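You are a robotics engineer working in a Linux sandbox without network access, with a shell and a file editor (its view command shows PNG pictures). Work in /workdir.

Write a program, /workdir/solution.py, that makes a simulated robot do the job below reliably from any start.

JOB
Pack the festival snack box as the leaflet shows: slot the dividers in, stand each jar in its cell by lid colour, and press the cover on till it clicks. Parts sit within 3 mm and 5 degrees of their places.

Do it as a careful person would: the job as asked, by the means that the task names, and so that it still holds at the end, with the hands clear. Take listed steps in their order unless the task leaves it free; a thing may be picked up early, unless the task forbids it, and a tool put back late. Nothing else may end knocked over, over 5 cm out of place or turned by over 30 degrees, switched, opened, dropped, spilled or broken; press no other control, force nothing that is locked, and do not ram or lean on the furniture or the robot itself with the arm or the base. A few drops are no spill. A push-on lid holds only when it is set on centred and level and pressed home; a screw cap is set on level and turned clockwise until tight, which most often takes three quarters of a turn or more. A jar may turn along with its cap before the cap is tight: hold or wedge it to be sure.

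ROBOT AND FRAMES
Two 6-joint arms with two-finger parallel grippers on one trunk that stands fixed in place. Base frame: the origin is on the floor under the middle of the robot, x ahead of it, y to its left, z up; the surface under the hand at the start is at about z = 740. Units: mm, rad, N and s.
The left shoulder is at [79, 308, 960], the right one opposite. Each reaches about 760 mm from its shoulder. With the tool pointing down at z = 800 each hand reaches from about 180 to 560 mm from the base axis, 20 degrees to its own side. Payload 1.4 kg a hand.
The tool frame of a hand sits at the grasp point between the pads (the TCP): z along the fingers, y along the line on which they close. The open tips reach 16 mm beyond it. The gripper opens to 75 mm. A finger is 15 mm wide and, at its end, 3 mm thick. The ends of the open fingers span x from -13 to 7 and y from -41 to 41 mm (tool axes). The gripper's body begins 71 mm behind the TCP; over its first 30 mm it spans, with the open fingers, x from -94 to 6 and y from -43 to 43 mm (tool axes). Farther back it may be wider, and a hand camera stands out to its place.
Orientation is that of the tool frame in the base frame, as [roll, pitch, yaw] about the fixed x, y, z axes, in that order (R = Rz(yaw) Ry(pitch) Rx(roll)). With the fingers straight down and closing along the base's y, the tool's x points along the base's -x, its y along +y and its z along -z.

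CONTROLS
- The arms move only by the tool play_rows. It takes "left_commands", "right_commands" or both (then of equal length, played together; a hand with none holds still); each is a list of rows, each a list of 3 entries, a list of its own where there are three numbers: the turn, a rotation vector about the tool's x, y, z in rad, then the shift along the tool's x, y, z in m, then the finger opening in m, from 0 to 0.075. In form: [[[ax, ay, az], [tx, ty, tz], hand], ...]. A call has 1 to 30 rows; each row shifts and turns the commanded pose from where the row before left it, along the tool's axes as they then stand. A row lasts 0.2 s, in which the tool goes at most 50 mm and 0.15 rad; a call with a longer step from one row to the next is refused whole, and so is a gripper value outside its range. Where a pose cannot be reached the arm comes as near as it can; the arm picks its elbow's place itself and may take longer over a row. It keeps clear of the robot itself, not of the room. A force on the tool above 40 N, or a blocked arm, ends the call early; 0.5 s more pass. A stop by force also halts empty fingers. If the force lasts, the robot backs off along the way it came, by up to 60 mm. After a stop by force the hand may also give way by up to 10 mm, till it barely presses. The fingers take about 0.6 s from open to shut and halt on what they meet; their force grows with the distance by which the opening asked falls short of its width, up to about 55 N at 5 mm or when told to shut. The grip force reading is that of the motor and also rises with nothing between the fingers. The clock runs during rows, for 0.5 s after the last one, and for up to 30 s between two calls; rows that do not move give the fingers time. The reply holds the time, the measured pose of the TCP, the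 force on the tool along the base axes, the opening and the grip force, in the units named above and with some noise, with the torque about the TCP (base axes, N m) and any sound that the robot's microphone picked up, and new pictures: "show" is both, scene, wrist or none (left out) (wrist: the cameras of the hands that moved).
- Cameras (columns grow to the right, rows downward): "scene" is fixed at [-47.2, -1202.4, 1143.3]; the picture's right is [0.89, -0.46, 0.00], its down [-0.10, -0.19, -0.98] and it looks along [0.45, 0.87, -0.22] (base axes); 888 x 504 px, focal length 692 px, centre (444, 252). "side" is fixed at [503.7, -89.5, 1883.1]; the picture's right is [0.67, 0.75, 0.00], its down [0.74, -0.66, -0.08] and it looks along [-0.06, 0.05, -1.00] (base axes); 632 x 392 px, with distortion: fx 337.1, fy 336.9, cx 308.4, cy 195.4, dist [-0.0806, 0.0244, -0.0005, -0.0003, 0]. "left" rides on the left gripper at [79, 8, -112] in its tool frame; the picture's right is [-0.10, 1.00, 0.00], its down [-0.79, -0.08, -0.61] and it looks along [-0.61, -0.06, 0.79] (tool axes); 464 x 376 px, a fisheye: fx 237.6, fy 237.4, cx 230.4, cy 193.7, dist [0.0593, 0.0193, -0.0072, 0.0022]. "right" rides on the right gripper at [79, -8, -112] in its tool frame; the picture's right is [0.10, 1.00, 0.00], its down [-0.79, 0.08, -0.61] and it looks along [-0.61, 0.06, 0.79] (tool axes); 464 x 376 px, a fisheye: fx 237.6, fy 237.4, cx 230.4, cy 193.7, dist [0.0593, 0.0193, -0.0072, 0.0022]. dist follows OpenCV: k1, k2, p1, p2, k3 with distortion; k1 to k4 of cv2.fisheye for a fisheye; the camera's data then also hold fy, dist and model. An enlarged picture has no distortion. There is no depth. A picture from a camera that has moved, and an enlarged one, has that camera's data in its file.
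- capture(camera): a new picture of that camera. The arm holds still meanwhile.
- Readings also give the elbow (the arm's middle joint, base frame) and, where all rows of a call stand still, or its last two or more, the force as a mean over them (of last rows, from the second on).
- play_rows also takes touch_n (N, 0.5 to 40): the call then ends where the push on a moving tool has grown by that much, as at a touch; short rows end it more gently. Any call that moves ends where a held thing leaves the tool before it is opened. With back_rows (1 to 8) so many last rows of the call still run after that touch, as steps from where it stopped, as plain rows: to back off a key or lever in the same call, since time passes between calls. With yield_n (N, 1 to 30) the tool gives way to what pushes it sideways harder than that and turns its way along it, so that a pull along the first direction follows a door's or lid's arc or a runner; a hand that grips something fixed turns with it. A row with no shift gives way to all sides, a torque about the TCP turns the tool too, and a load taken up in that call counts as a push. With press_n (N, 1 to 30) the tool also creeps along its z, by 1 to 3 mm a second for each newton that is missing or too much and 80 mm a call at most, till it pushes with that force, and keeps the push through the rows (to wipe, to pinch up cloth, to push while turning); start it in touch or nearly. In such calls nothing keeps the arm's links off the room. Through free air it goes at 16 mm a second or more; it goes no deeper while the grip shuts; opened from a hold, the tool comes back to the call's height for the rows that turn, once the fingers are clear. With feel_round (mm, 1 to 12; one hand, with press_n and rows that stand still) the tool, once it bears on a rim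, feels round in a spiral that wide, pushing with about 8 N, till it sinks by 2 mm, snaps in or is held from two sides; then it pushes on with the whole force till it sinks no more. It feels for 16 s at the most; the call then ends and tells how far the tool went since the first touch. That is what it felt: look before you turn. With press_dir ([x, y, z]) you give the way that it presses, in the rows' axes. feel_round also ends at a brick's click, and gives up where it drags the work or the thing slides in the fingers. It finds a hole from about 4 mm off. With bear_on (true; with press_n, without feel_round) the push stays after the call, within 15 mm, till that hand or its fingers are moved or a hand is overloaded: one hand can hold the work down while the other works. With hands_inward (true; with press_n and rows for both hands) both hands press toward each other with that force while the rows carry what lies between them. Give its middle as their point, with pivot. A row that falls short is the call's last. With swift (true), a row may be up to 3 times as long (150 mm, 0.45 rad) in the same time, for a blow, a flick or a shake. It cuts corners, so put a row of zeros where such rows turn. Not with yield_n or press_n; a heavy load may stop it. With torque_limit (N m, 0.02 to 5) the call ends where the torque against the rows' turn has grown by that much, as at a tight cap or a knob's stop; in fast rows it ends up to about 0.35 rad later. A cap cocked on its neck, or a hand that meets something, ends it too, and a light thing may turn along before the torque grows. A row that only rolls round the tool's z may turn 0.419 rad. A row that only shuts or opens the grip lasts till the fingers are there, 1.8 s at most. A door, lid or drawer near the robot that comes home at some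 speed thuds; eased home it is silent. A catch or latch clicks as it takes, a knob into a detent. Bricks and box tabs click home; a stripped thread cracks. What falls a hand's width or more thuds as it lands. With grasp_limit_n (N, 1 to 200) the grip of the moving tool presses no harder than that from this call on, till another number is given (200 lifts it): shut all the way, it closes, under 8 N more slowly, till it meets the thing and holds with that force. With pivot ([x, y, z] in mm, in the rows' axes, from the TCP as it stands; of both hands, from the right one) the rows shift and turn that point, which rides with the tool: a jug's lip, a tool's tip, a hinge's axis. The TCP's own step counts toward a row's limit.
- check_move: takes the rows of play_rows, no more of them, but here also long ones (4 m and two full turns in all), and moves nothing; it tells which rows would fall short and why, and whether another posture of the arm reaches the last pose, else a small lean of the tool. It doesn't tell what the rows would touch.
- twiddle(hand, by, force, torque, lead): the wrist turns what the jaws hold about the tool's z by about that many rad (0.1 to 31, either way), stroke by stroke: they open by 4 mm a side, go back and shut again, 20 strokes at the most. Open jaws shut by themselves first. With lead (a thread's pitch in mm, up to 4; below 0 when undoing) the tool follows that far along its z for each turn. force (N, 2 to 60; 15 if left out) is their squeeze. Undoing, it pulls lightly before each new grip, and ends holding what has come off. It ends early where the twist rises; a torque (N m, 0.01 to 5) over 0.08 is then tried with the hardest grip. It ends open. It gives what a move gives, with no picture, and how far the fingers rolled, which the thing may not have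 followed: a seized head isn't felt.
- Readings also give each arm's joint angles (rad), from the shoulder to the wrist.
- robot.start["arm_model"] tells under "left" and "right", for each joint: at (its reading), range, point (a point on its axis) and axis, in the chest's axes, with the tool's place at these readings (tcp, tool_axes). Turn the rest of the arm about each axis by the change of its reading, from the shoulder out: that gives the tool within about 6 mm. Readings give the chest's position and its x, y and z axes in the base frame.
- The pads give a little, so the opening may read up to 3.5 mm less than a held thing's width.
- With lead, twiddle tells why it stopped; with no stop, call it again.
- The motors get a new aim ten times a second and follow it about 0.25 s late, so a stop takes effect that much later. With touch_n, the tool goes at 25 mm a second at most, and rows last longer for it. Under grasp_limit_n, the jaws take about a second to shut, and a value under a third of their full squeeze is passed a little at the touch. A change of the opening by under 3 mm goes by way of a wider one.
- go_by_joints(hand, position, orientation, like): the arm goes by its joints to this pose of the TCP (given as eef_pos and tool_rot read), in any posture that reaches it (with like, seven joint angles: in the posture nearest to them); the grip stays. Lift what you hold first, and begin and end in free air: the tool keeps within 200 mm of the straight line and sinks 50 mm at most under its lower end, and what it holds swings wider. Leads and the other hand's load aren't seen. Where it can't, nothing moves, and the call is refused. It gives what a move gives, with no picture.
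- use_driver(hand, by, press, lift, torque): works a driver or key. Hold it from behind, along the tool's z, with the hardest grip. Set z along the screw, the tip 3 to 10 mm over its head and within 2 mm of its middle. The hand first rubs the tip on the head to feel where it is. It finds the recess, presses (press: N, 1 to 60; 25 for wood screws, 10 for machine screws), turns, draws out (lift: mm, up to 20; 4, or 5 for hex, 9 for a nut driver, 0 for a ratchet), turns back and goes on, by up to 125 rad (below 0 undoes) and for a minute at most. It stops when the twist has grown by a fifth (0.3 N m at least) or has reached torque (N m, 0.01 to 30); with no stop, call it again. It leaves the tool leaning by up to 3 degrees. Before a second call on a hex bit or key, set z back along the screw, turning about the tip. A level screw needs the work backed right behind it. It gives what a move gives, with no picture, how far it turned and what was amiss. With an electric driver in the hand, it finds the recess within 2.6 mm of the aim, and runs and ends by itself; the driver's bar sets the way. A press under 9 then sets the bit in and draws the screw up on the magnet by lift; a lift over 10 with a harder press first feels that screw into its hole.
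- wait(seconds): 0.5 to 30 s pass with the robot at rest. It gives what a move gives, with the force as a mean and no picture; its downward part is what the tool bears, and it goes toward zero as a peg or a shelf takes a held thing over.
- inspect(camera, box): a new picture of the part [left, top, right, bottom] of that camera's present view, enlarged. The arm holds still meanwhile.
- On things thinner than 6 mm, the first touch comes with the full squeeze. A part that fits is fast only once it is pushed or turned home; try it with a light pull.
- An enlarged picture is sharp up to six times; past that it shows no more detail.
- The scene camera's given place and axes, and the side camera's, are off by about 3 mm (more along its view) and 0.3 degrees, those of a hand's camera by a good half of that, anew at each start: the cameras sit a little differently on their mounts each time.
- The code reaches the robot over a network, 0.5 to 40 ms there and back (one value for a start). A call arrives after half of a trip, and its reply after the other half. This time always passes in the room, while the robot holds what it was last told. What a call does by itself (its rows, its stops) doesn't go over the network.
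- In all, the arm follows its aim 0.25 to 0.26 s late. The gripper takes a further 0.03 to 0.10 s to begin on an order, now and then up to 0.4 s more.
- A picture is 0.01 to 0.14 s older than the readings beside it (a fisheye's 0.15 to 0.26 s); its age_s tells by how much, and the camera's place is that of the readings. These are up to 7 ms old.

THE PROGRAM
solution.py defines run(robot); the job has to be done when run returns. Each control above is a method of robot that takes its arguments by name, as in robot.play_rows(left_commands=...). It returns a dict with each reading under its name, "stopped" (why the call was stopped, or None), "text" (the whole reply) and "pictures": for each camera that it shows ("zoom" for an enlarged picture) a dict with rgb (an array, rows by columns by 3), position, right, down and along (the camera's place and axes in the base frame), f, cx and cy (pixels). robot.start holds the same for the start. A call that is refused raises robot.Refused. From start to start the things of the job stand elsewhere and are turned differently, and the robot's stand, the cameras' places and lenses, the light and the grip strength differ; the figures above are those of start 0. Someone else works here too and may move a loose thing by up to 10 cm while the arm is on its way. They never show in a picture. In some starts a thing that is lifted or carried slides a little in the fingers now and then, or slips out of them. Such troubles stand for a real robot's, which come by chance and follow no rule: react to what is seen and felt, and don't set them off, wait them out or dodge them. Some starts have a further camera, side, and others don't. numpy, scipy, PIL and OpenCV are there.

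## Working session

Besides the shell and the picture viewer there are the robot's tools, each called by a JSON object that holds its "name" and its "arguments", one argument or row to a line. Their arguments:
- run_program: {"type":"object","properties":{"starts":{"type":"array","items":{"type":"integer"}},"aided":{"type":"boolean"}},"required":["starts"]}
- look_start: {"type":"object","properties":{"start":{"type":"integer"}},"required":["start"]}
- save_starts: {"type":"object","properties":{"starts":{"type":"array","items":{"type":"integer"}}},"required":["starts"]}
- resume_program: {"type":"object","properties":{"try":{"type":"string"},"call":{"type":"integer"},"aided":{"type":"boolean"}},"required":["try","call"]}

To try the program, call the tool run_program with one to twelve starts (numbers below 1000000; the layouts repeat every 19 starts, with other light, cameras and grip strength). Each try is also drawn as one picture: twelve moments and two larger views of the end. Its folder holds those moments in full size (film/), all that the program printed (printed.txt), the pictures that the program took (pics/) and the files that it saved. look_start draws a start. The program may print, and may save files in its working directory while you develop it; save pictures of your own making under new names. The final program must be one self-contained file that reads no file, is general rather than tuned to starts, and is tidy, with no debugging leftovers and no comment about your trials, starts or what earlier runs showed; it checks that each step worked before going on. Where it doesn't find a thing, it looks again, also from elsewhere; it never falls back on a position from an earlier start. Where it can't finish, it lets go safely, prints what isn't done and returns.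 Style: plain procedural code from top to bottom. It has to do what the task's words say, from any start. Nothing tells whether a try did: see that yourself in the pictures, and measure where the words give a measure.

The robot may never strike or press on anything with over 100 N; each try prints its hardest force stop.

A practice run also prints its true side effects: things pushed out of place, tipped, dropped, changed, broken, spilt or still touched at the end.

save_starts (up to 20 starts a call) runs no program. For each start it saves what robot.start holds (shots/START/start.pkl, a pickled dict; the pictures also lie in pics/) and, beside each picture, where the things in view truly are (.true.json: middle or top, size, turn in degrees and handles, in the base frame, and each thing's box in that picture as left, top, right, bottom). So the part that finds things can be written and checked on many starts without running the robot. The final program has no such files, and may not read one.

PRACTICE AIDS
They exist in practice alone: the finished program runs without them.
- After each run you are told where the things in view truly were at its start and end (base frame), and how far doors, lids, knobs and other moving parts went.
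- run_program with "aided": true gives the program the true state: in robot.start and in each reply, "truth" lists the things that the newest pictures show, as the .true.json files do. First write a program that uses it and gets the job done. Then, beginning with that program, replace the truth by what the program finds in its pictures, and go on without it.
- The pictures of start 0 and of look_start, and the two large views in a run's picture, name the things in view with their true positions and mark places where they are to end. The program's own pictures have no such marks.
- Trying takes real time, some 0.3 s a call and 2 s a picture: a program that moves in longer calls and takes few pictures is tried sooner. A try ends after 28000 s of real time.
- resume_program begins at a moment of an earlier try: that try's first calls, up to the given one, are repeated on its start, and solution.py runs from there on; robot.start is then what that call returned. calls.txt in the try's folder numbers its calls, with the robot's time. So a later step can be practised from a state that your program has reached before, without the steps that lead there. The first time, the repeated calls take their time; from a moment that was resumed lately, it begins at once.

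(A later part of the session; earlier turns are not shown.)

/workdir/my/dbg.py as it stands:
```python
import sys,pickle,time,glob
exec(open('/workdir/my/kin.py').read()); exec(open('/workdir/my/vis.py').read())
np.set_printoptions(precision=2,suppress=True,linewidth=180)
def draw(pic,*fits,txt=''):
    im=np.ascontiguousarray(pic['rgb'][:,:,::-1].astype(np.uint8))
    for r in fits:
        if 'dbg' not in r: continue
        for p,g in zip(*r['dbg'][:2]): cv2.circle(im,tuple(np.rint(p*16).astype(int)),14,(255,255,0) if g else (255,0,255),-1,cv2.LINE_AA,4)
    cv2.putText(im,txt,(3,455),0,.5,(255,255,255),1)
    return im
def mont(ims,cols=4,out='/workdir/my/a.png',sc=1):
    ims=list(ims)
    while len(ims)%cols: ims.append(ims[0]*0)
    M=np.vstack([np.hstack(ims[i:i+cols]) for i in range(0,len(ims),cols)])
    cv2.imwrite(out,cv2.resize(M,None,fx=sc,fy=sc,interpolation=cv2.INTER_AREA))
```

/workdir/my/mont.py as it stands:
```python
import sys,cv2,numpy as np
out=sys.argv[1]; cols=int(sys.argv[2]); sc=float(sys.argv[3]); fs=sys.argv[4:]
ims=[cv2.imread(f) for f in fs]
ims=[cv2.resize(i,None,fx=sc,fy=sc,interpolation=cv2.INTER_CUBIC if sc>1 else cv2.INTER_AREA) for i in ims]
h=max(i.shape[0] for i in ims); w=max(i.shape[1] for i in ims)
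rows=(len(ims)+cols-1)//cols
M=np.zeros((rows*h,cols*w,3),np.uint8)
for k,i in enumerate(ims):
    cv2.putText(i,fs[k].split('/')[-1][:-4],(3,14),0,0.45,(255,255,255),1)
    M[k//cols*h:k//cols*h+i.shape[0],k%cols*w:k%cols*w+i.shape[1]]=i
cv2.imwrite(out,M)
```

{"name": "run_program", "arguments": {
  "starts": [0,1,2,5,6,16],
  "aided": true
}}

```text
start 0: the program ran to its end; ended at 202 s after 76 calls; force stops 0; side effects: none; picture: runs/009_start0/film.png
truly, at the start (base frame, mm): long divider middle [392.0, 0.0, 766.0], turned -90.0 degrees; long divider middle [430.0, 0.0, 766.0], turned -90.0 degrees; short divider middle [382.0, 280.0, 766.0], turned -90.0 degrees; short divider middle [417.0, 280.0, 766.0], turned -90.0 degrees; short divider middle [452.0, 280.0, 766.0], turned -90.0 degrees; boondi jar middle [512.0, -325.0, 778.0], turned -90.0 degrees; laddu jar middle [680.0, -200.0, 778.0], turned 146.0 degrees; murukku jar middle [422.0, -250.0, 778.0], turned -90.0 degrees; chegodi jar middle [602.0, -325.0, 778.0], turned -90.0 degrees; murukku jar middle [512.0, -175.0, 778.0], turned -90.0 degrees; chegodi jar middle [447.0, -407.0, 778.0], turned 117.0 degrees; chegodi jar middle [670.0, -281.0, 778.0], turned -43.0 degrees; murukku jar middle [539.0, -391.0, 778.0], turned 131.0 degrees; chegodi jar middle [422.0, -175.0, 778.0], turned -90.0 degrees; murukku jar middle [697.0, -365.0, 778.0], turned 57.0 degrees; laddu jar middle [422.0, -325.0, 778.0], turned -90.0 degrees
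truly, at the end (base frame, mm): long divider middle [392.0, 0.0, 766.0], turned -90.0 degrees; long divider middle [430.0, 0.0, 766.0], turned -90.0 degrees; short divider middle [382.0, 280.0, 766.0], turned -90.0 degrees; short divider middle [417.0, 280.0, 766.0], turned -90.0 degrees; short divider middle [452.0, 280.0, 766.0], turned -90.0 degrees; boondi jar middle [512.0, -325.0, 778.0], turned -90.0 degrees; laddu jar middle [680.0, -200.0, 778.0], turned 146.0 degrees; murukku jar middle [422.0, -250.0, 778.0], turned -90.0 degrees; chegodi jar middle [602.0, -325.0, 778.0], turned -90.0 degrees; murukku jar middle [512.0, -175.0, 778.0], turned -90.0 degrees; chegodi jar middle [447.0, -407.0, 778.0], turned 117.0 degrees; chegodi jar middle [670.0, -281.0, 778.0], turned -43.0 degrees; murukku jar middle [539.0, -391.0, 778.0], turned 131.0 degrees; chegodi jar middle [422.0, -175.0, 778.0], turned -90.0 degrees; murukku jar middle [697.0, -365.0, 778.0], turned 57.0 degrees; laddu jar middle [422.0, -325.0, 778.0], turned -90.0 degrees
['645.0'] ['641.0'] ['645.0'] ['511.0']
[['675.0'], ['569.0'], ['887.0'], ['375.0']]
[['657.0'], ['548.0'], ['912.0'], ['327.0']]

start 1: the program ran to its end; ended at 204 s after 76 calls; force stops 0; side effects: none; picture: runs/009_start1/film.png
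truly, at the start (base frame, mm): long divider middle [392.0, 150.0, 766.0], turned -90.0 degrees; long divider middle [430.0, 150.0, 766.0], turned -90.0 degrees; short divider middle [382.0, 430.0, 766.0], turned -90.0 degrees; short divider middle [417.0, 430.0, 766.0], turned -90.0 degrees; short divider middle [452.0, 430.0, 766.0], turned -90.0 degrees; boondi jar middle [512.0, -175.0, 778.0], turned -90.0 degrees; laddu jar middle [602.0, -25.0, 778.0], turned -90.0 degrees; murukku jar middle [422.0, -100.0, 778.0], turned -90.0 degrees; chegodi jar middle [667.0, -116.0, 778.0], turned -1.0 degrees; murukku jar middle [483.0, -8.0, 778.0], turned -13.0 degrees; chegodi jar middle [410.0, -267.0, 778.0], turned 103.0 degrees; chegodi jar middle [664.0, -42.0, 778.0], turned 86.0 degrees; murukku jar middle [512.0, -250.0, 778.0], turned -90.0 degrees; chegodi jar middle [422.0, -25.0, 778.0], turned -90.0 degrees; murukku jar middle [612.0, -201.0, 778.0], turned 34.0 degrees; laddu jar middle [441.0, -174.0, 778.0], turned 163.0 degrees
truly, at the end (base frame, mm): long divider middle [392.0, 150.0, 766.0], turned -90.0 degrees; long divider middle [430.0, 150.0, 766.0], turned -90.0 degrees; short divider middle [382.0, 430.0, 766.0], turned -90.0 degrees; short divider middle [417.0, 430.0, 766.0], turned -90.0 degrees; short divider middle [452.0, 430.0, 766.0], turned -90.0 degrees; boondi jar middle [512.0, -175.0, 778.0], turned -90.0 degrees; laddu jar middle [602.0, -25.0, 778.0], turned -90.0 degrees; murukku jar middle [422.0, -100.0, 778.0], turned -90.0 degrees; chegodi jar middle [667.0, -116.0, 778.0], turned -1.0 degrees; murukku jar middle [483.0, -8.0, 778.0], turned -13.0 degrees; chegodi jar middle [410.0, -267.0, 778.0], turned 103.0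 degrees; chegodi jar middle [664.0, -42.0, 778.0], turned 86.0 degrees; murukku jar middle [512.0, -250.0, 778.0], turned -90.0 degrees; chegodi jar middle [422.0, -25.0, 778.0], turned -90.0 degrees; murukku jar middle [612.0, -201.0, 778.0], turned 34.0 degrees; laddu jar middle [441.0, -174.0, 778.0], turned 163.0 degrees
['750.0'] ['750.0'] ['750.0'] ['751.0']
[['677.0'], ['570.0'], ['887.0'], ['375.0']]
[['678.0'], ['570.0'], ['888.0'], ['376.0']]

start 2: the program ran to its end; ended at 202 s after 76 calls; force stops 0; side effects: none; picture: runs/009_start2/film.png
truly, at the start (base frame, mm): long divider middle [392.0, 0.0, 766.0], turned -90.0 degrees; long divider middle [430.0, 0.0, 766.0], turned -90.0 degrees; short divider middle [382.0, 280.0, 766.0], turned -90.0 degrees; short divider middle [417.0, 280.0, 766.0], turned -90.0 degrees; short divider middle [452.0, 280.0, 766.0], turned -90.0 degrees; boondi jar middle [522.0, -333.0, 778.0], turned -6.0 degrees; laddu jar middle [571.0, -185.0, 778.0], turned 55.0 degrees; murukku jar middle [422.0, -250.0, 778.0], turned -90.0 degrees; chegodi jar middle [692.0, -274.0, 778.0], turned -67.0 degrees; murukku jar middle [499.0, -187.0, 778.0], turned 171.0 degrees; chegodi jar middle [442.0, -427.0, 778.0], turned 101.0 degrees; chegodi jar middle [602.0, -250.0, 778.0], turned -90.0 degrees; murukku jar middle [512.0, -400.0, 778.0], turned -90.0 degrees; chegodi jar middle [435.0, -179.0, 778.0], turned 85.0 degrees; murukku jar middle [644.0, -352.0, 778.0], turned 93.0 degrees; laddu jar middle [422.0, -325.0, 778.0], turned -90.0 degrees
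truly, at the end (base frame, mm): long divider middle [392.0, 0.0, 766.0], turned -90.0 degrees; long divider middle [430.0, 0.0, 766.0], turned -90.0 degrees; short divider middle [382.0, 280.0, 766.0], turned -90.0 degrees; short divider middle [417.0, 280.0, 766.0], turned -90.0 degrees; short divider middle [452.0, 280.0, 766.0], turned -90.0 degrees; boondi jar middle [522.0, -333.0, 778.0], turned -6.0 degrees; laddu jar middle [571.0, -185.0, 778.0], turned 55.0 degrees; murukku jar middle [422.0, -250.0, 778.0], turned -90.0 degrees; chegodi jar middle [692.0, -274.0, 778.0], turned -67.0 degrees; murukku jar middle [499.0, -187.0, 778.0], turned 171.0 degrees; chegodi jar middle [442.0, -427.0, 778.0], turned 101.0 degrees; chegodi jar middle [602.0, -250.0, 778.0], turned -90.0 degrees; murukku jar middle [512.0, -400.0, 778.0], turned -90.0 degrees; chegodi jar middle [435.0, -179.0, 778.0], turned 85.0 degrees; murukku jar middle [644.0, -352.0, 778.0], turned 93.0 degrees; laddu jar middle [422.0, -325.0, 778.0], turned -90.0 degrees
['648.0'] ['645.0'] ['648.0'] ['511.0']
[['676.0'], ['569.0'], ['887.0'], ['375.0']]
[['678.0'], ['571.0'], ['888.0'], ['376.0']]

start 5: the program ran to its end; ended at 202 s after 76 calls; force stops 0; side effects: none; picture: runs/009_start5/film.png
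truly, at the start (base frame, mm): long divider middle [392.0, 150.0, 766.0], turned -90.0 degrees; long divider middle [430.0, 150.0, 766.0], turned -90.0 degrees; short divider middle [382.0, 430.0, 766.0], turned -90.0 degrees; short divider middle [417.0, 430.0, 766.0], turned -90.0 degrees; short divider middle [452.0, 430.0, 766.0], turned -90.0 degrees; boondi jar middle [512.0, -175.0, 778.0], turned -90.0 degrees; laddu jar middle [688.0, -50.0, 778.0], turned -77.0 degrees; murukku jar middle [422.0, -100.0, 778.0], turned -90.0 degrees; chegodi jar middle [602.0, -175.0, 778.0], turned -90.0 degrees; murukku jar middle [531.0, -31.0, 778.0], turned 10.0 degrees; chegodi jar middle [409.0, -267.0, 778.0], turned -162.0 degrees; chegodi jar middle [693.0, -138.0, 778.0], turned -102.0 degrees; murukku jar middle [512.0, -250.0, 778.0], turned -90.0 degrees; chegodi jar middle [422.0, -25.0, 778.0], turned -90.0 degrees; murukku jar middle [624.0, -269.0, 778.0], turned -167.0 degrees; laddu jar middle [445.0, -163.0, 778.0], turned 176.0 degrees
truly, at the end (base frame, mm): long divider middle [392.0, 150.0, 766.0], turned -90.0 degrees; long divider middle [430.0, 150.0, 766.0], turned -90.0 degrees; short divider middle [382.0, 430.0, 766.0], turned -90.0 degrees; short divider middle [417.0, 430.0, 766.0], turned -90.0 degrees; short divider middle [452.0, 430.0, 766.0], turned -90.0 degrees; boondi jar middle [512.0, -175.0, 778.0], turned -90.0 degrees; laddu jar middle [688.0, -50.0, 778.0], turned -77.0 degrees; murukku jar middle [422.0, -100.0, 778.0], turned -90.0 degrees; chegodi jar middle [602.0, -175.0, 778.0], turned -90.0 degrees; murukku jar middle [531.0, -31.0, 778.0], turned 10.0 degrees; chegodi jar middle [409.0, -267.0, 778.0], turned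 -162.0 degrees; chegodi jar middle [693.0, -138.0, 778.0], turned -102.0 degrees; murukku jar middle [512.0, -250.0, 778.0], turned -90.0 degrees; chegodi jar middle [422.0, -25.0, 778.0], turned -90.0 degrees; murukku jar middle [624.0, -269.0, 778.0], turned -167.0 degrees; laddu jar middle [445.0, -163.0, 778.0], turned 176.0 degrees
['661.0'] ['662.0'] ['661.0'] ['667.0']
[['676.0'], ['569.0'], ['887.0'], ['375.0']]
[['678.0'], ['570.0'], ['888.0'], ['376.0']]

start 6: the program ran to its end; ended at 202 s after 76 calls; force stops 0; side effects: none; picture: runs/009_start6/film.png
truly, at the start (base frame, mm): long divider middle [392.0, 50.0, 766.0], turned -90.0 degrees; long divider middle [430.0, 50.0, 766.0], turned -90.0 degrees; short divider middle [382.0, 330.0, 766.0], turned -90.0 degrees; short divider middle [417.0, 330.0, 766.0], turned -90.0 degrees; short divider middle [452.0, 330.0, 766.0], turned -90.0 degrees; boondi jar middle [484.0, -298.0, 778.0], turned 4.0 degrees; laddu jar middle [667.0, -167.0, 778.0], turned 30.0 degrees; murukku jar middle [422.0, -200.0, 778.0], turned -90.0 degrees; chegodi jar middle [568.0, -265.0, 778.0], turned -108.0 degrees; murukku jar middle [483.0, -140.0, 778.0], turned 93.0 degrees; chegodi jar middle [384.0, -382.0, 778.0], turned -51.0 degrees; chegodi jar middle [602.0, -200.0, 778.0], turned -90.0 degrees; murukku jar middle [458.0, -383.0, 778.0], turned -95.0 degrees; chegodi jar middle [422.0, -125.0, 778.0], turned -90.0 degrees; murukku jar middle [642.0, -337.0, 778.0], turned 167.0 degrees; laddu jar middle [422.0, -275.0, 778.0], turned -90.0 degrees
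truly, at the end (base frame, mm): long divider middle [392.0, 50.0, 766.0], turned -90.0 degrees; long divider middle [430.0, 50.0, 766.0], turned -90.0 degrees; short divider middle [382.0, 330.0, 766.0], turned -90.0 degrees; short divider middle [417.0, 330.0, 766.0], turned -90.0 degrees; short divider middle [452.0, 330.0, 766.0], turned -90.0 degrees; boondi jar middle [484.0, -298.0, 778.0], turned 4.0 degrees; laddu jar middle [667.0, -167.0, 778.0], turned 30.0 degrees; murukku jar middle [422.0, -200.0, 778.0], turned -90.0 degrees; chegodi jar middle [568.0, -265.0, 778.0], turned -108.0 degrees; murukku jar middle [483.0, -140.0, 778.0], turned 93.0 degrees; chegodi jar middle [384.0, -382.0, 778.0], turned -51.0 degrees; chegodi jar middle [602.0, -200.0, 778.0], turned -90.0 degrees; murukku jar middle [458.0, -383.0, 778.0], turned -95.0 degrees; chegodi jar middle [422.0, -125.0, 778.0], turned -90.0 degrees; murukku jar middle [642.0, -337.0, 778.0], turned 167.0 degrees; laddu jar middle [422.0, -275.0, 778.0], turned -90.0 degrees
['692.0'] ['697.0'] ['692.0'] ['705.0']
[['676.0'], ['569.0'], ['887.0'], ['375.0']]
[['678.0'], ['570.0'], ['888.0'], ['376.0']]

start 16: the program ran to its end; ended at 202 s after 76 calls; force stops 0; side effects: none; picture: runs/009_start16/film.png
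truly, at the start (base frame, mm): long divider middle [392.0, 100.0, 766.0], turned -90.0 degrees; long divider middle [430.0, 100.0, 766.0], turned -90.0 degrees; short divider middle [382.0, 380.0, 766.0], turned -90.0 degrees; short divider middle [417.0, 380.0, 766.0], turned -90.0 degrees; short divider middle [452.0, 380.0, 766.0], turned -90.0 degrees; boondi jar middle [512.0, -225.0, 778.0], turned -90.0 degrees; laddu jar middle [657.0, -65.0, 778.0], turned 85.0 degrees; murukku jar middle [422.0, -150.0, 778.0], turned -90.0 degrees; chegodi jar middle [682.0, -209.0, 778.0], turned 55.0 degrees; murukku jar middle [512.0, -75.0, 778.0], turned -90.0 degrees; chegodi jar middle [392.0, -330.0, 778.0], turned 166.0 degrees; chegodi jar middle [602.0, -150.0, 778.0], turned -90.0 degrees; murukku jar middle [505.0, -288.0, 778.0], turned -105.0 degrees; chegodi jar middle [422.0, -75.0, 778.0], turned -90.0 degrees; murukku jar middle [640.0, -297.0, 778.0], turned 74.0 degrees; laddu jar middle [437.0, -247.0, 778.0], turned -13.0 degrees
truly, at the end (base frame, mm): long divider middle [392.0, 100.0, 766.0], turned -90.0 degrees; long divider middle [430.0, 100.0, 766.0], turned -90.0 degrees; short divider middle [382.0, 380.0, 766.0], turned -90.0 degrees; short divider middle [417.0, 380.0, 766.0], turned -90.0 degrees; short divider middle [452.0, 380.0, 766.0], turned -90.0 degrees; boondi jar middle [512.0, -225.0, 778.0], turned -90.0 degrees; laddu jar middle [657.0, -65.0, 778.0], turned 85.0 degrees; murukku jar middle [422.0, -150.0, 778.0], turned -90.0 degrees; chegodi jar middle [682.0, -209.0, 778.0], turned 55.0 degrees; murukku jar middle [512.0, -75.0, 778.0], turned -90.0 degrees; chegodi jar middle [392.0, -330.0, 778.0], turned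 166.0 degrees; chegodi jar middle [602.0, -150.0, 778.0], turned -90.0 degrees; murukku jar middle [505.0, -288.0, 778.0], turned -105.0 degrees; chegodi jar middle [422.0, -75.0, 778.0], turned -90.0 degrees; murukku jar middle [640.0, -297.0, 778.0], turned 74.0 degrees; laddu jar middle [437.0, -247.0, 778.0], turned -13.0 degrees
['740.0'] ['746.0'] ['740.0'] ['750.0']
[['676.0'], ['569.0'], ['887.0'], ['375.0']]
[['678.0'], ['570.0'], ['888.0'], ['376.0']]
```

```bash
cd /workdir && cat > my/m13.py <<'EOF'
exec(open('/workdir/my/dbg.py').read())
L=pickle.load(open('runs/009_start0/log.pkl','rb'))
seen=set()
for m in L:
    t=m['r']['text'].split('\n')[0][:300]
    if t[:25] not in seen and 'clock' not in t[:6]: print(m['tag'],t); seen.add(t[:25])
for s in (1,2,5,6,16):
    L=pickle.load(open(f'runs/009_start{s}/log.pkl','rb'))
    print('start',s)
    for n in (6,16):
        A={sg:np.array([np.degrees(m['qc']-m['q'])*[1,1,1,1,1,1] for m in L if m['tag'] and m['tag'][1:]==(n,sg)]) for sg in (1,-1)}
        band=(A[1]-A[-1])/2*[1,1,-1,1,1,1];bias=(A[1]+A[-1])/2
        print(n,'band',band.mean(0),band.std(0),'bias',bias.mean(0),bias.std(0))
    if s in(2,16): print(np.c_[band,bias])
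EOF
python3 my/m13.py
```

```text
start 1
6 band [0.42 1.6  0.92 1.02 0.87 0.82] [0.05 0.17 0.08 0.11 0.07 0.06] bias [-0.03 -0.68  0.39 -0.18  0.05 -0.06] [0.03 0.34 0.68 0.37 0.08 0.07]
16 band [0.51 1.66 0.97 1.05 0.78 0.78] [0.03 0.2  0.19 0.22 0.11 0.06] bias [-0.07 -0.5   0.17 -0.09  0.12  0.01] [0.08 0.29 0.56 0.29 0.11 0.09]
start 2
6 band [0.54 1.7  1.17 1.14 0.69 0.77] [0.06 0.21 0.11 0.18 0.09 0.06] bias [-0.06 -0.72  0.45 -0.25  0.06 -0.02] [0.09 0.41 0.63 0.36 0.09 0.08]
16 band [0.52 1.6  0.92 0.91 0.77 0.79] [0.05 0.2  0.13 0.11 0.12 0.05] bias [-0.05 -0.73  0.46 -0.27 -0.01 -0.02] [0.09 0.32 0.53 0.29 0.06 0.1 ]
[[ 0.53  1.33  1.    0.91  0.79  0.85 -0.03 -0.33 -0.12  0.11 -0.08  0.02]
 [ 0.54  1.69  0.99  0.91  0.65  0.82 -0.05 -0.51  0.03 -0.12 -0.06 -0.  ]
 [ 0.52  1.62  0.87  0.74  0.79  0.77 -0.05 -0.61  0.24 -0.31  0.02  0.06]
 [ 0.52  1.64  0.69  0.76  0.7   0.82 -0.12 -0.59  0.2  -0.13  0.1   0.  ]
 [ 0.52  1.8   0.84  0.98  0.79  0.74 -0.12 -1.21  1.18 -0.69  0.01 -0.14]
 [ 0.55  1.91  0.79  0.95  0.65  0.74 -0.18 -1.29  1.47 -0.75  0.06  0.14]
 [ 0.4   1.52  1.15  1.12  1.06  0.85  0.1  -0.75  0.48 -0.27 -0.06 -0.14]
 [ 0.56  1.3   0.98  0.93  0.75  0.71  0.04 -0.52  0.2   0.02 -0.05 -0.11]]
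start 5
6 band [0.43 1.71 1.19 0.93 0.69 0.98] [0.05 0.22 0.14 0.08 0.06 0.1 ] bias [-0.02 -0.58  0.25 -0.19  0.02 -0.06] [0.08 0.46 0.81 0.49 0.09 0.11]
16 band [0.43 1.71 1.1  0.83 0.65 0.94] [0.04 0.21 0.13 0.11 0.06 0.07] bias [-0.01 -0.6   0.21 -0.16  0.01 -0.05] [0.07 0.32 0.51 0.25 0.11 0.03]
start 6
6 band [0.46 1.66 1.01 0.82 0.81 0.85] [0.06 0.13 0.3  0.17 0.05 0.07] bias [-0.06 -0.53  0.15 -0.11  0.08 -0.07] [0.06 0.33 0.59 0.34 0.05 0.07]
16 band [0.51 1.67 0.98 0.78 0.75 0.77] [0.02 0.25 0.27 0.23 0.06 0.06] bias [-0.03 -0.62  0.36 -0.19  0.11 -0.09] [0.1  0.33 0.62 0.32 0.1  0.1 ]
start 16
6 band [0.48 1.62 1.06 0.91 0.9  0.87] [0.05 0.16 0.24 0.14 0.05 0.09] bias [-0.04 -0.58  0.27 -0.19  0.05  0.01] [0.08 0.33 0.5  0.24 0.1  0.07]
16 band [0.47 1.58 0.92 0.77 0.85 0.87] [0.06 0.23 0.17 0.16 0.11 0.04] bias [-0.07 -0.64  0.36 -0.23  0.07  0.05] [0.07 0.36 0.62 0.35 0.11 0.08]
[[ 0.53  1.31  0.89  0.59  0.89  0.85 -0.09 -0.28 -0.1  -0.03  0.1   0.14]
 [ 0.41  1.46  0.73  0.62  1.01  0.91 -0.03 -0.19 -0.35  0.18 -0.1   0.09]
 [ 0.54  1.88  1.26  1.    0.8   0.85 -0.05 -0.46 -0.02  0.04  0.02 -0.03]
 [ 0.46  1.67  0.91  0.87  0.71  0.79 -0.14 -0.45 -0.01 -0.07  0.09  0.2 ]
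 [ 0.39  1.67  0.7   0.65  0.85  0.94 -0.08 -1.2   1.33 -0.76  0.08 -0.06]
 [ 0.55  1.93  0.93  0.91  0.68  0.85 -0.2  -1.2   1.42 -0.83  0.31  0.03]
 [ 0.42  1.44  1.06  0.92  0.93  0.88  0.04 -0.54  0.18 -0.04  0.05 -0.  ]
 [ 0.42  1.32  0.87  0.59  0.93  0.88 -0.   -0.77  0.43 -0.34  0.05  0.  ]]
```

```bash
cd /workdir && cat > my/m13.py <<'EOF'
exec(open('/workdir/my/dbg.py').read())
L=pickle.load(open('runs/009_start0/log.pkl','rb'))
for i,m in enumerate(L):
    if i>=32: print(i,m['tag'],np.degrees(m['qc']-m['q']),m['r']['clock'],repr(m['r']['text'].split('clock')[0][:250]), repr(m['r']['text'].split('chest axes')[-1][70:300]))
EOF
python3 my/m13.py; sed -n 10,13p runs/009_start0/calls.txt | cut -c1-400
```

```text
32  [-0.25  1.13 -0.11 -1.21  0.29 -0.52] 145.6 '' ''
33 (4, 4, 1) [ 0.31  0.88 -0.48  0.84  0.93  0.82] 146.9 '' ''
34 (4, 6, -1) [-0.42 -2.79  2.33 -1.67 -0.74 -0.88] 148.7 '' ''
35 (4, 6, 1) [0.38 0.69 0.02 0.4  0.91 0.88] 150.4 '' ''
36 (4, 16, -1) [-0.44 -2.89  1.99 -1.44 -0.59 -0.83] 154.1 '' ''
37 (4, 16, 1) [0.33 0.6  0.32 0.15 1.1  0.48] 157.9 '' ''
38  [-5.3   2.12 -2.16 -3.72 -1.4  -1.6 ] 159.6 '' ''
39 (5, 4, 1) [-5.28  3.41 -4.18 -0.86  0.    0.08] 161.0 '' ''
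40 (5, 6, -1) [-8.55 -2.86  2.25 -6.55 -3.98 -4.32] 162.2 '' ''
41 (5, 6, 1) [-8.3   1.98 -3.97 -2.92 -2.29 -2.61] 163.9 '' ''
42 (5, 16, -1) [-8.89 -4.14  2.24 -6.53 -4.11 -4.2 ] 167.7 '' ''
43 (5, 16, 1) [-8.25  1.98 -4.36 -2.61 -2.27 -2.67] 171.4 '' ''
44  [-8.88  7.16 -5.01 -7.01 -6.37 -1.78] 174.7 '' ''
45 (6, 4, 1) [-9.38 10.   -7.93 -4.58 -5.32  0.19] 176.1 '' ''
46 (6, 6, -1) [-9.21  6.41 -3.87 -7.88 -7.32 -1.68] 177.8 '' ''
47 (6, 6, 1) [-9.38  9.82 -7.66 -4.79 -5.32  0.08] 179.5 '' ''
48 (6, 16, -1) [-9.34  6.46 -4.1  -7.7  -7.09 -1.68] 183.3 '' ''
49 (6, 16, 1) [-9.48 10.17 -7.95 -4.37 -5.32  0.42] 187.0 '' ''
50  [-9.51  8.77 -7.21 -4.31 -5.51 -4.01] 189.2 '' ''
51 (7, 4, 1) [-9.14  9.68 -8.46 -3.94 -3.8  -3.47] 190.6 '' ''
52 (7, 6, -1) [-9.01  6.   -4.55 -6.33 -5.58 -5.52] 192.3 '' ''
53 (7, 6, 1) [-9.18  9.39 -7.96 -4.18 -3.87 -3.59] 194.1 '' ''
54 (7, 16, -1) [-8.92  6.   -4.7  -6.32 -5.83 -5.52] 197.8 '' ''
55 (7, 16, 1) [-9.17  9.48 -8.05 -4.14 -3.98 -3.6 ] 201.5 '' ''
10 3.7 s play_rows
11 5.4 s play_rows
12 7.2 s play_rows
13 10.9 s play_rows
```

```bash
cd /workdir && cat > my/m13.py <<'EOF'
exec(open('/workdir/my/dbg.py').read())
L=pickle.load(open('runs/009_start0/log.pkl','rb'))
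print(L[38]['r']['text']); print(L[38]['r'].keys()); print(L[40]['r']['text'][-400:]);print(L[44]['r']['text'][-400:])
EOF
python3 my/m13.py
```

```text
clock: 159.6
left_eef_pos: [477.2, -131.9, 899.5]
left_tool_rot: [-3.141, 0.684, 2.372]
left_force: [-3.6, 3.1, -1.3]
left_wrist_torque: [0.04, -0.02, 0.06]
left_width: 74.9
left_grasp_force: 0.0
left_joint angles: [0.808, 0.922, 0.0, 0.911, 0.623, 1.595, 0.028]
left_elbow: [218.9, 134.2, 1119.0]
left hand out of reach, approached as far as the arm can: row 6 (row 6: the arm would meet the other arm; short by 27.0 mm and 0.052 rad)
right_eef_pos: [340.7, -198.3, 968.9]
right_tool_rot: [3.131, 0.0, -3.131]
right_force: [0.4, 0.0, 0.4]
right_wrist_torque: [0.02, -0.01, 0.01]
right_width: 74.9
right_grasp_force: 0.0
right_joint angles: [0.3, 0.258, 0.0, 1.576, 1.304, 1.56, 0.29]
right_elbow: [143.9, -274.0, 1215.0]
left joints allow a turn about the tool's z of: [0.0, -2.094]
chest position: [0.0, 0.0, 960.0]
chest axes: [[1.0, 0.0, 0.0], [0.0, 1.0, 0.0], [0.0, 0.0, 1.0]]
dict_keys(['stopped', 'text', 'clock', 'left_eef_pos', 'left_tool_rot', 'left_force', 'left_wrist_torque', 'left_width', 'left_grasp_force', 'left_joint angles', 'left_elbow', 'left hand out of reach, approached as far as the arm can', 'right_eef_pos', 'right_tool_rot', 'right_force', 'right_wrist_torque', 'right_width', 'right_grasp_force', 'right_joint angles', 'right_elbow', "left joints allow a turn about the tool's z of", 'chest position', 'chest axes'])
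t_tool_rot: [3.131, 0.0, -3.131]
right_force: [0.6, 0.4, -0.1]
right_wrist_torque: [0.0, 0.0, 0.0]
right_width: 74.9
right_grasp_force: 0.0
right_joint angles: [0.3, 0.258, 0.0, 1.576, 1.304, 1.56, 0.29]
right_elbow: [143.9, -274.0, 1215.0]
left joints allow a turn about the tool's z of: [0.0, -2.094]
chest position: [0.0, 0.0, 960.0]
chest axes: [[1.0, 0.0, 0.0], [0.0, 1.0, 0.0], [0.0, 0.0, 1.0]]
ot: [3.131, 0.0, -3.131]
right_force: [-0.4, 0.3, -0.1]
right_wrist_torque: [-0.01, -0.02, 0.01]
right_width: 74.9
right_grasp_force: 0.1
right_joint angles: [0.3, 0.258, 0.0, 1.576, 1.304, 1.56, 0.29]
right_elbow: [143.9, -274.0, 1215.0]
left joints allow a turn about the tool's z of: [2.094, -2.094]
chest position: [0.0, 0.0, 960.0]
chest axes: [[1.0, 0.0, 0.0], [0.0, 1.0, 0.0], [0.0, 0.0, 1.0]]
```

```bash
cd /workdir
ls runs/003_start8/pics/*.png | tr '\n' ' '; python3 my/mont.py my/a.png 4 1 runs/006_start18/pics/023_zoom.png $(ls runs/004_start12/pics/*zoom*.png | sed -n '13p;16p;20p;26p;36p;40p;47p')
```

```text
runs/003_start8/pics/000_left.png runs/003_start8/pics/000_right.png runs/003_start8/pics/000_scene.png runs/003_start8/pics/000_side.png runs/003_start8/pics/001_zoom.png runs/003_start8/pics/002_zoom.png runs/003_start8/pics/003_zoom.png runs/003_start8/pics/004_zoom.png runs/003_start8/pics/005_zoom.png runs/003_start8/pics/006_zoom.png runs/003_start8/pics/010_zoom.png runs/003_start8/pics/089_zoom.png runs/003_start8/pics/092_zoom.png runs/003_start8/pics/094_zoom.png runs/003_start8/pics/096_zoom.png runs/003_start8/pics/098_zoom.png runs/003_start8/pics/101_zoom.png runs/003_start8/pics/103_zoom.png runs/003_start8/pics/104_zoom.png runs/003_start8/pics/107_zoom.png runs/003_start8/pics/109_zoom.png runs/003_start8/pics/112_zoom.png runs/003_start8/pics/114_zoom.png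 
```

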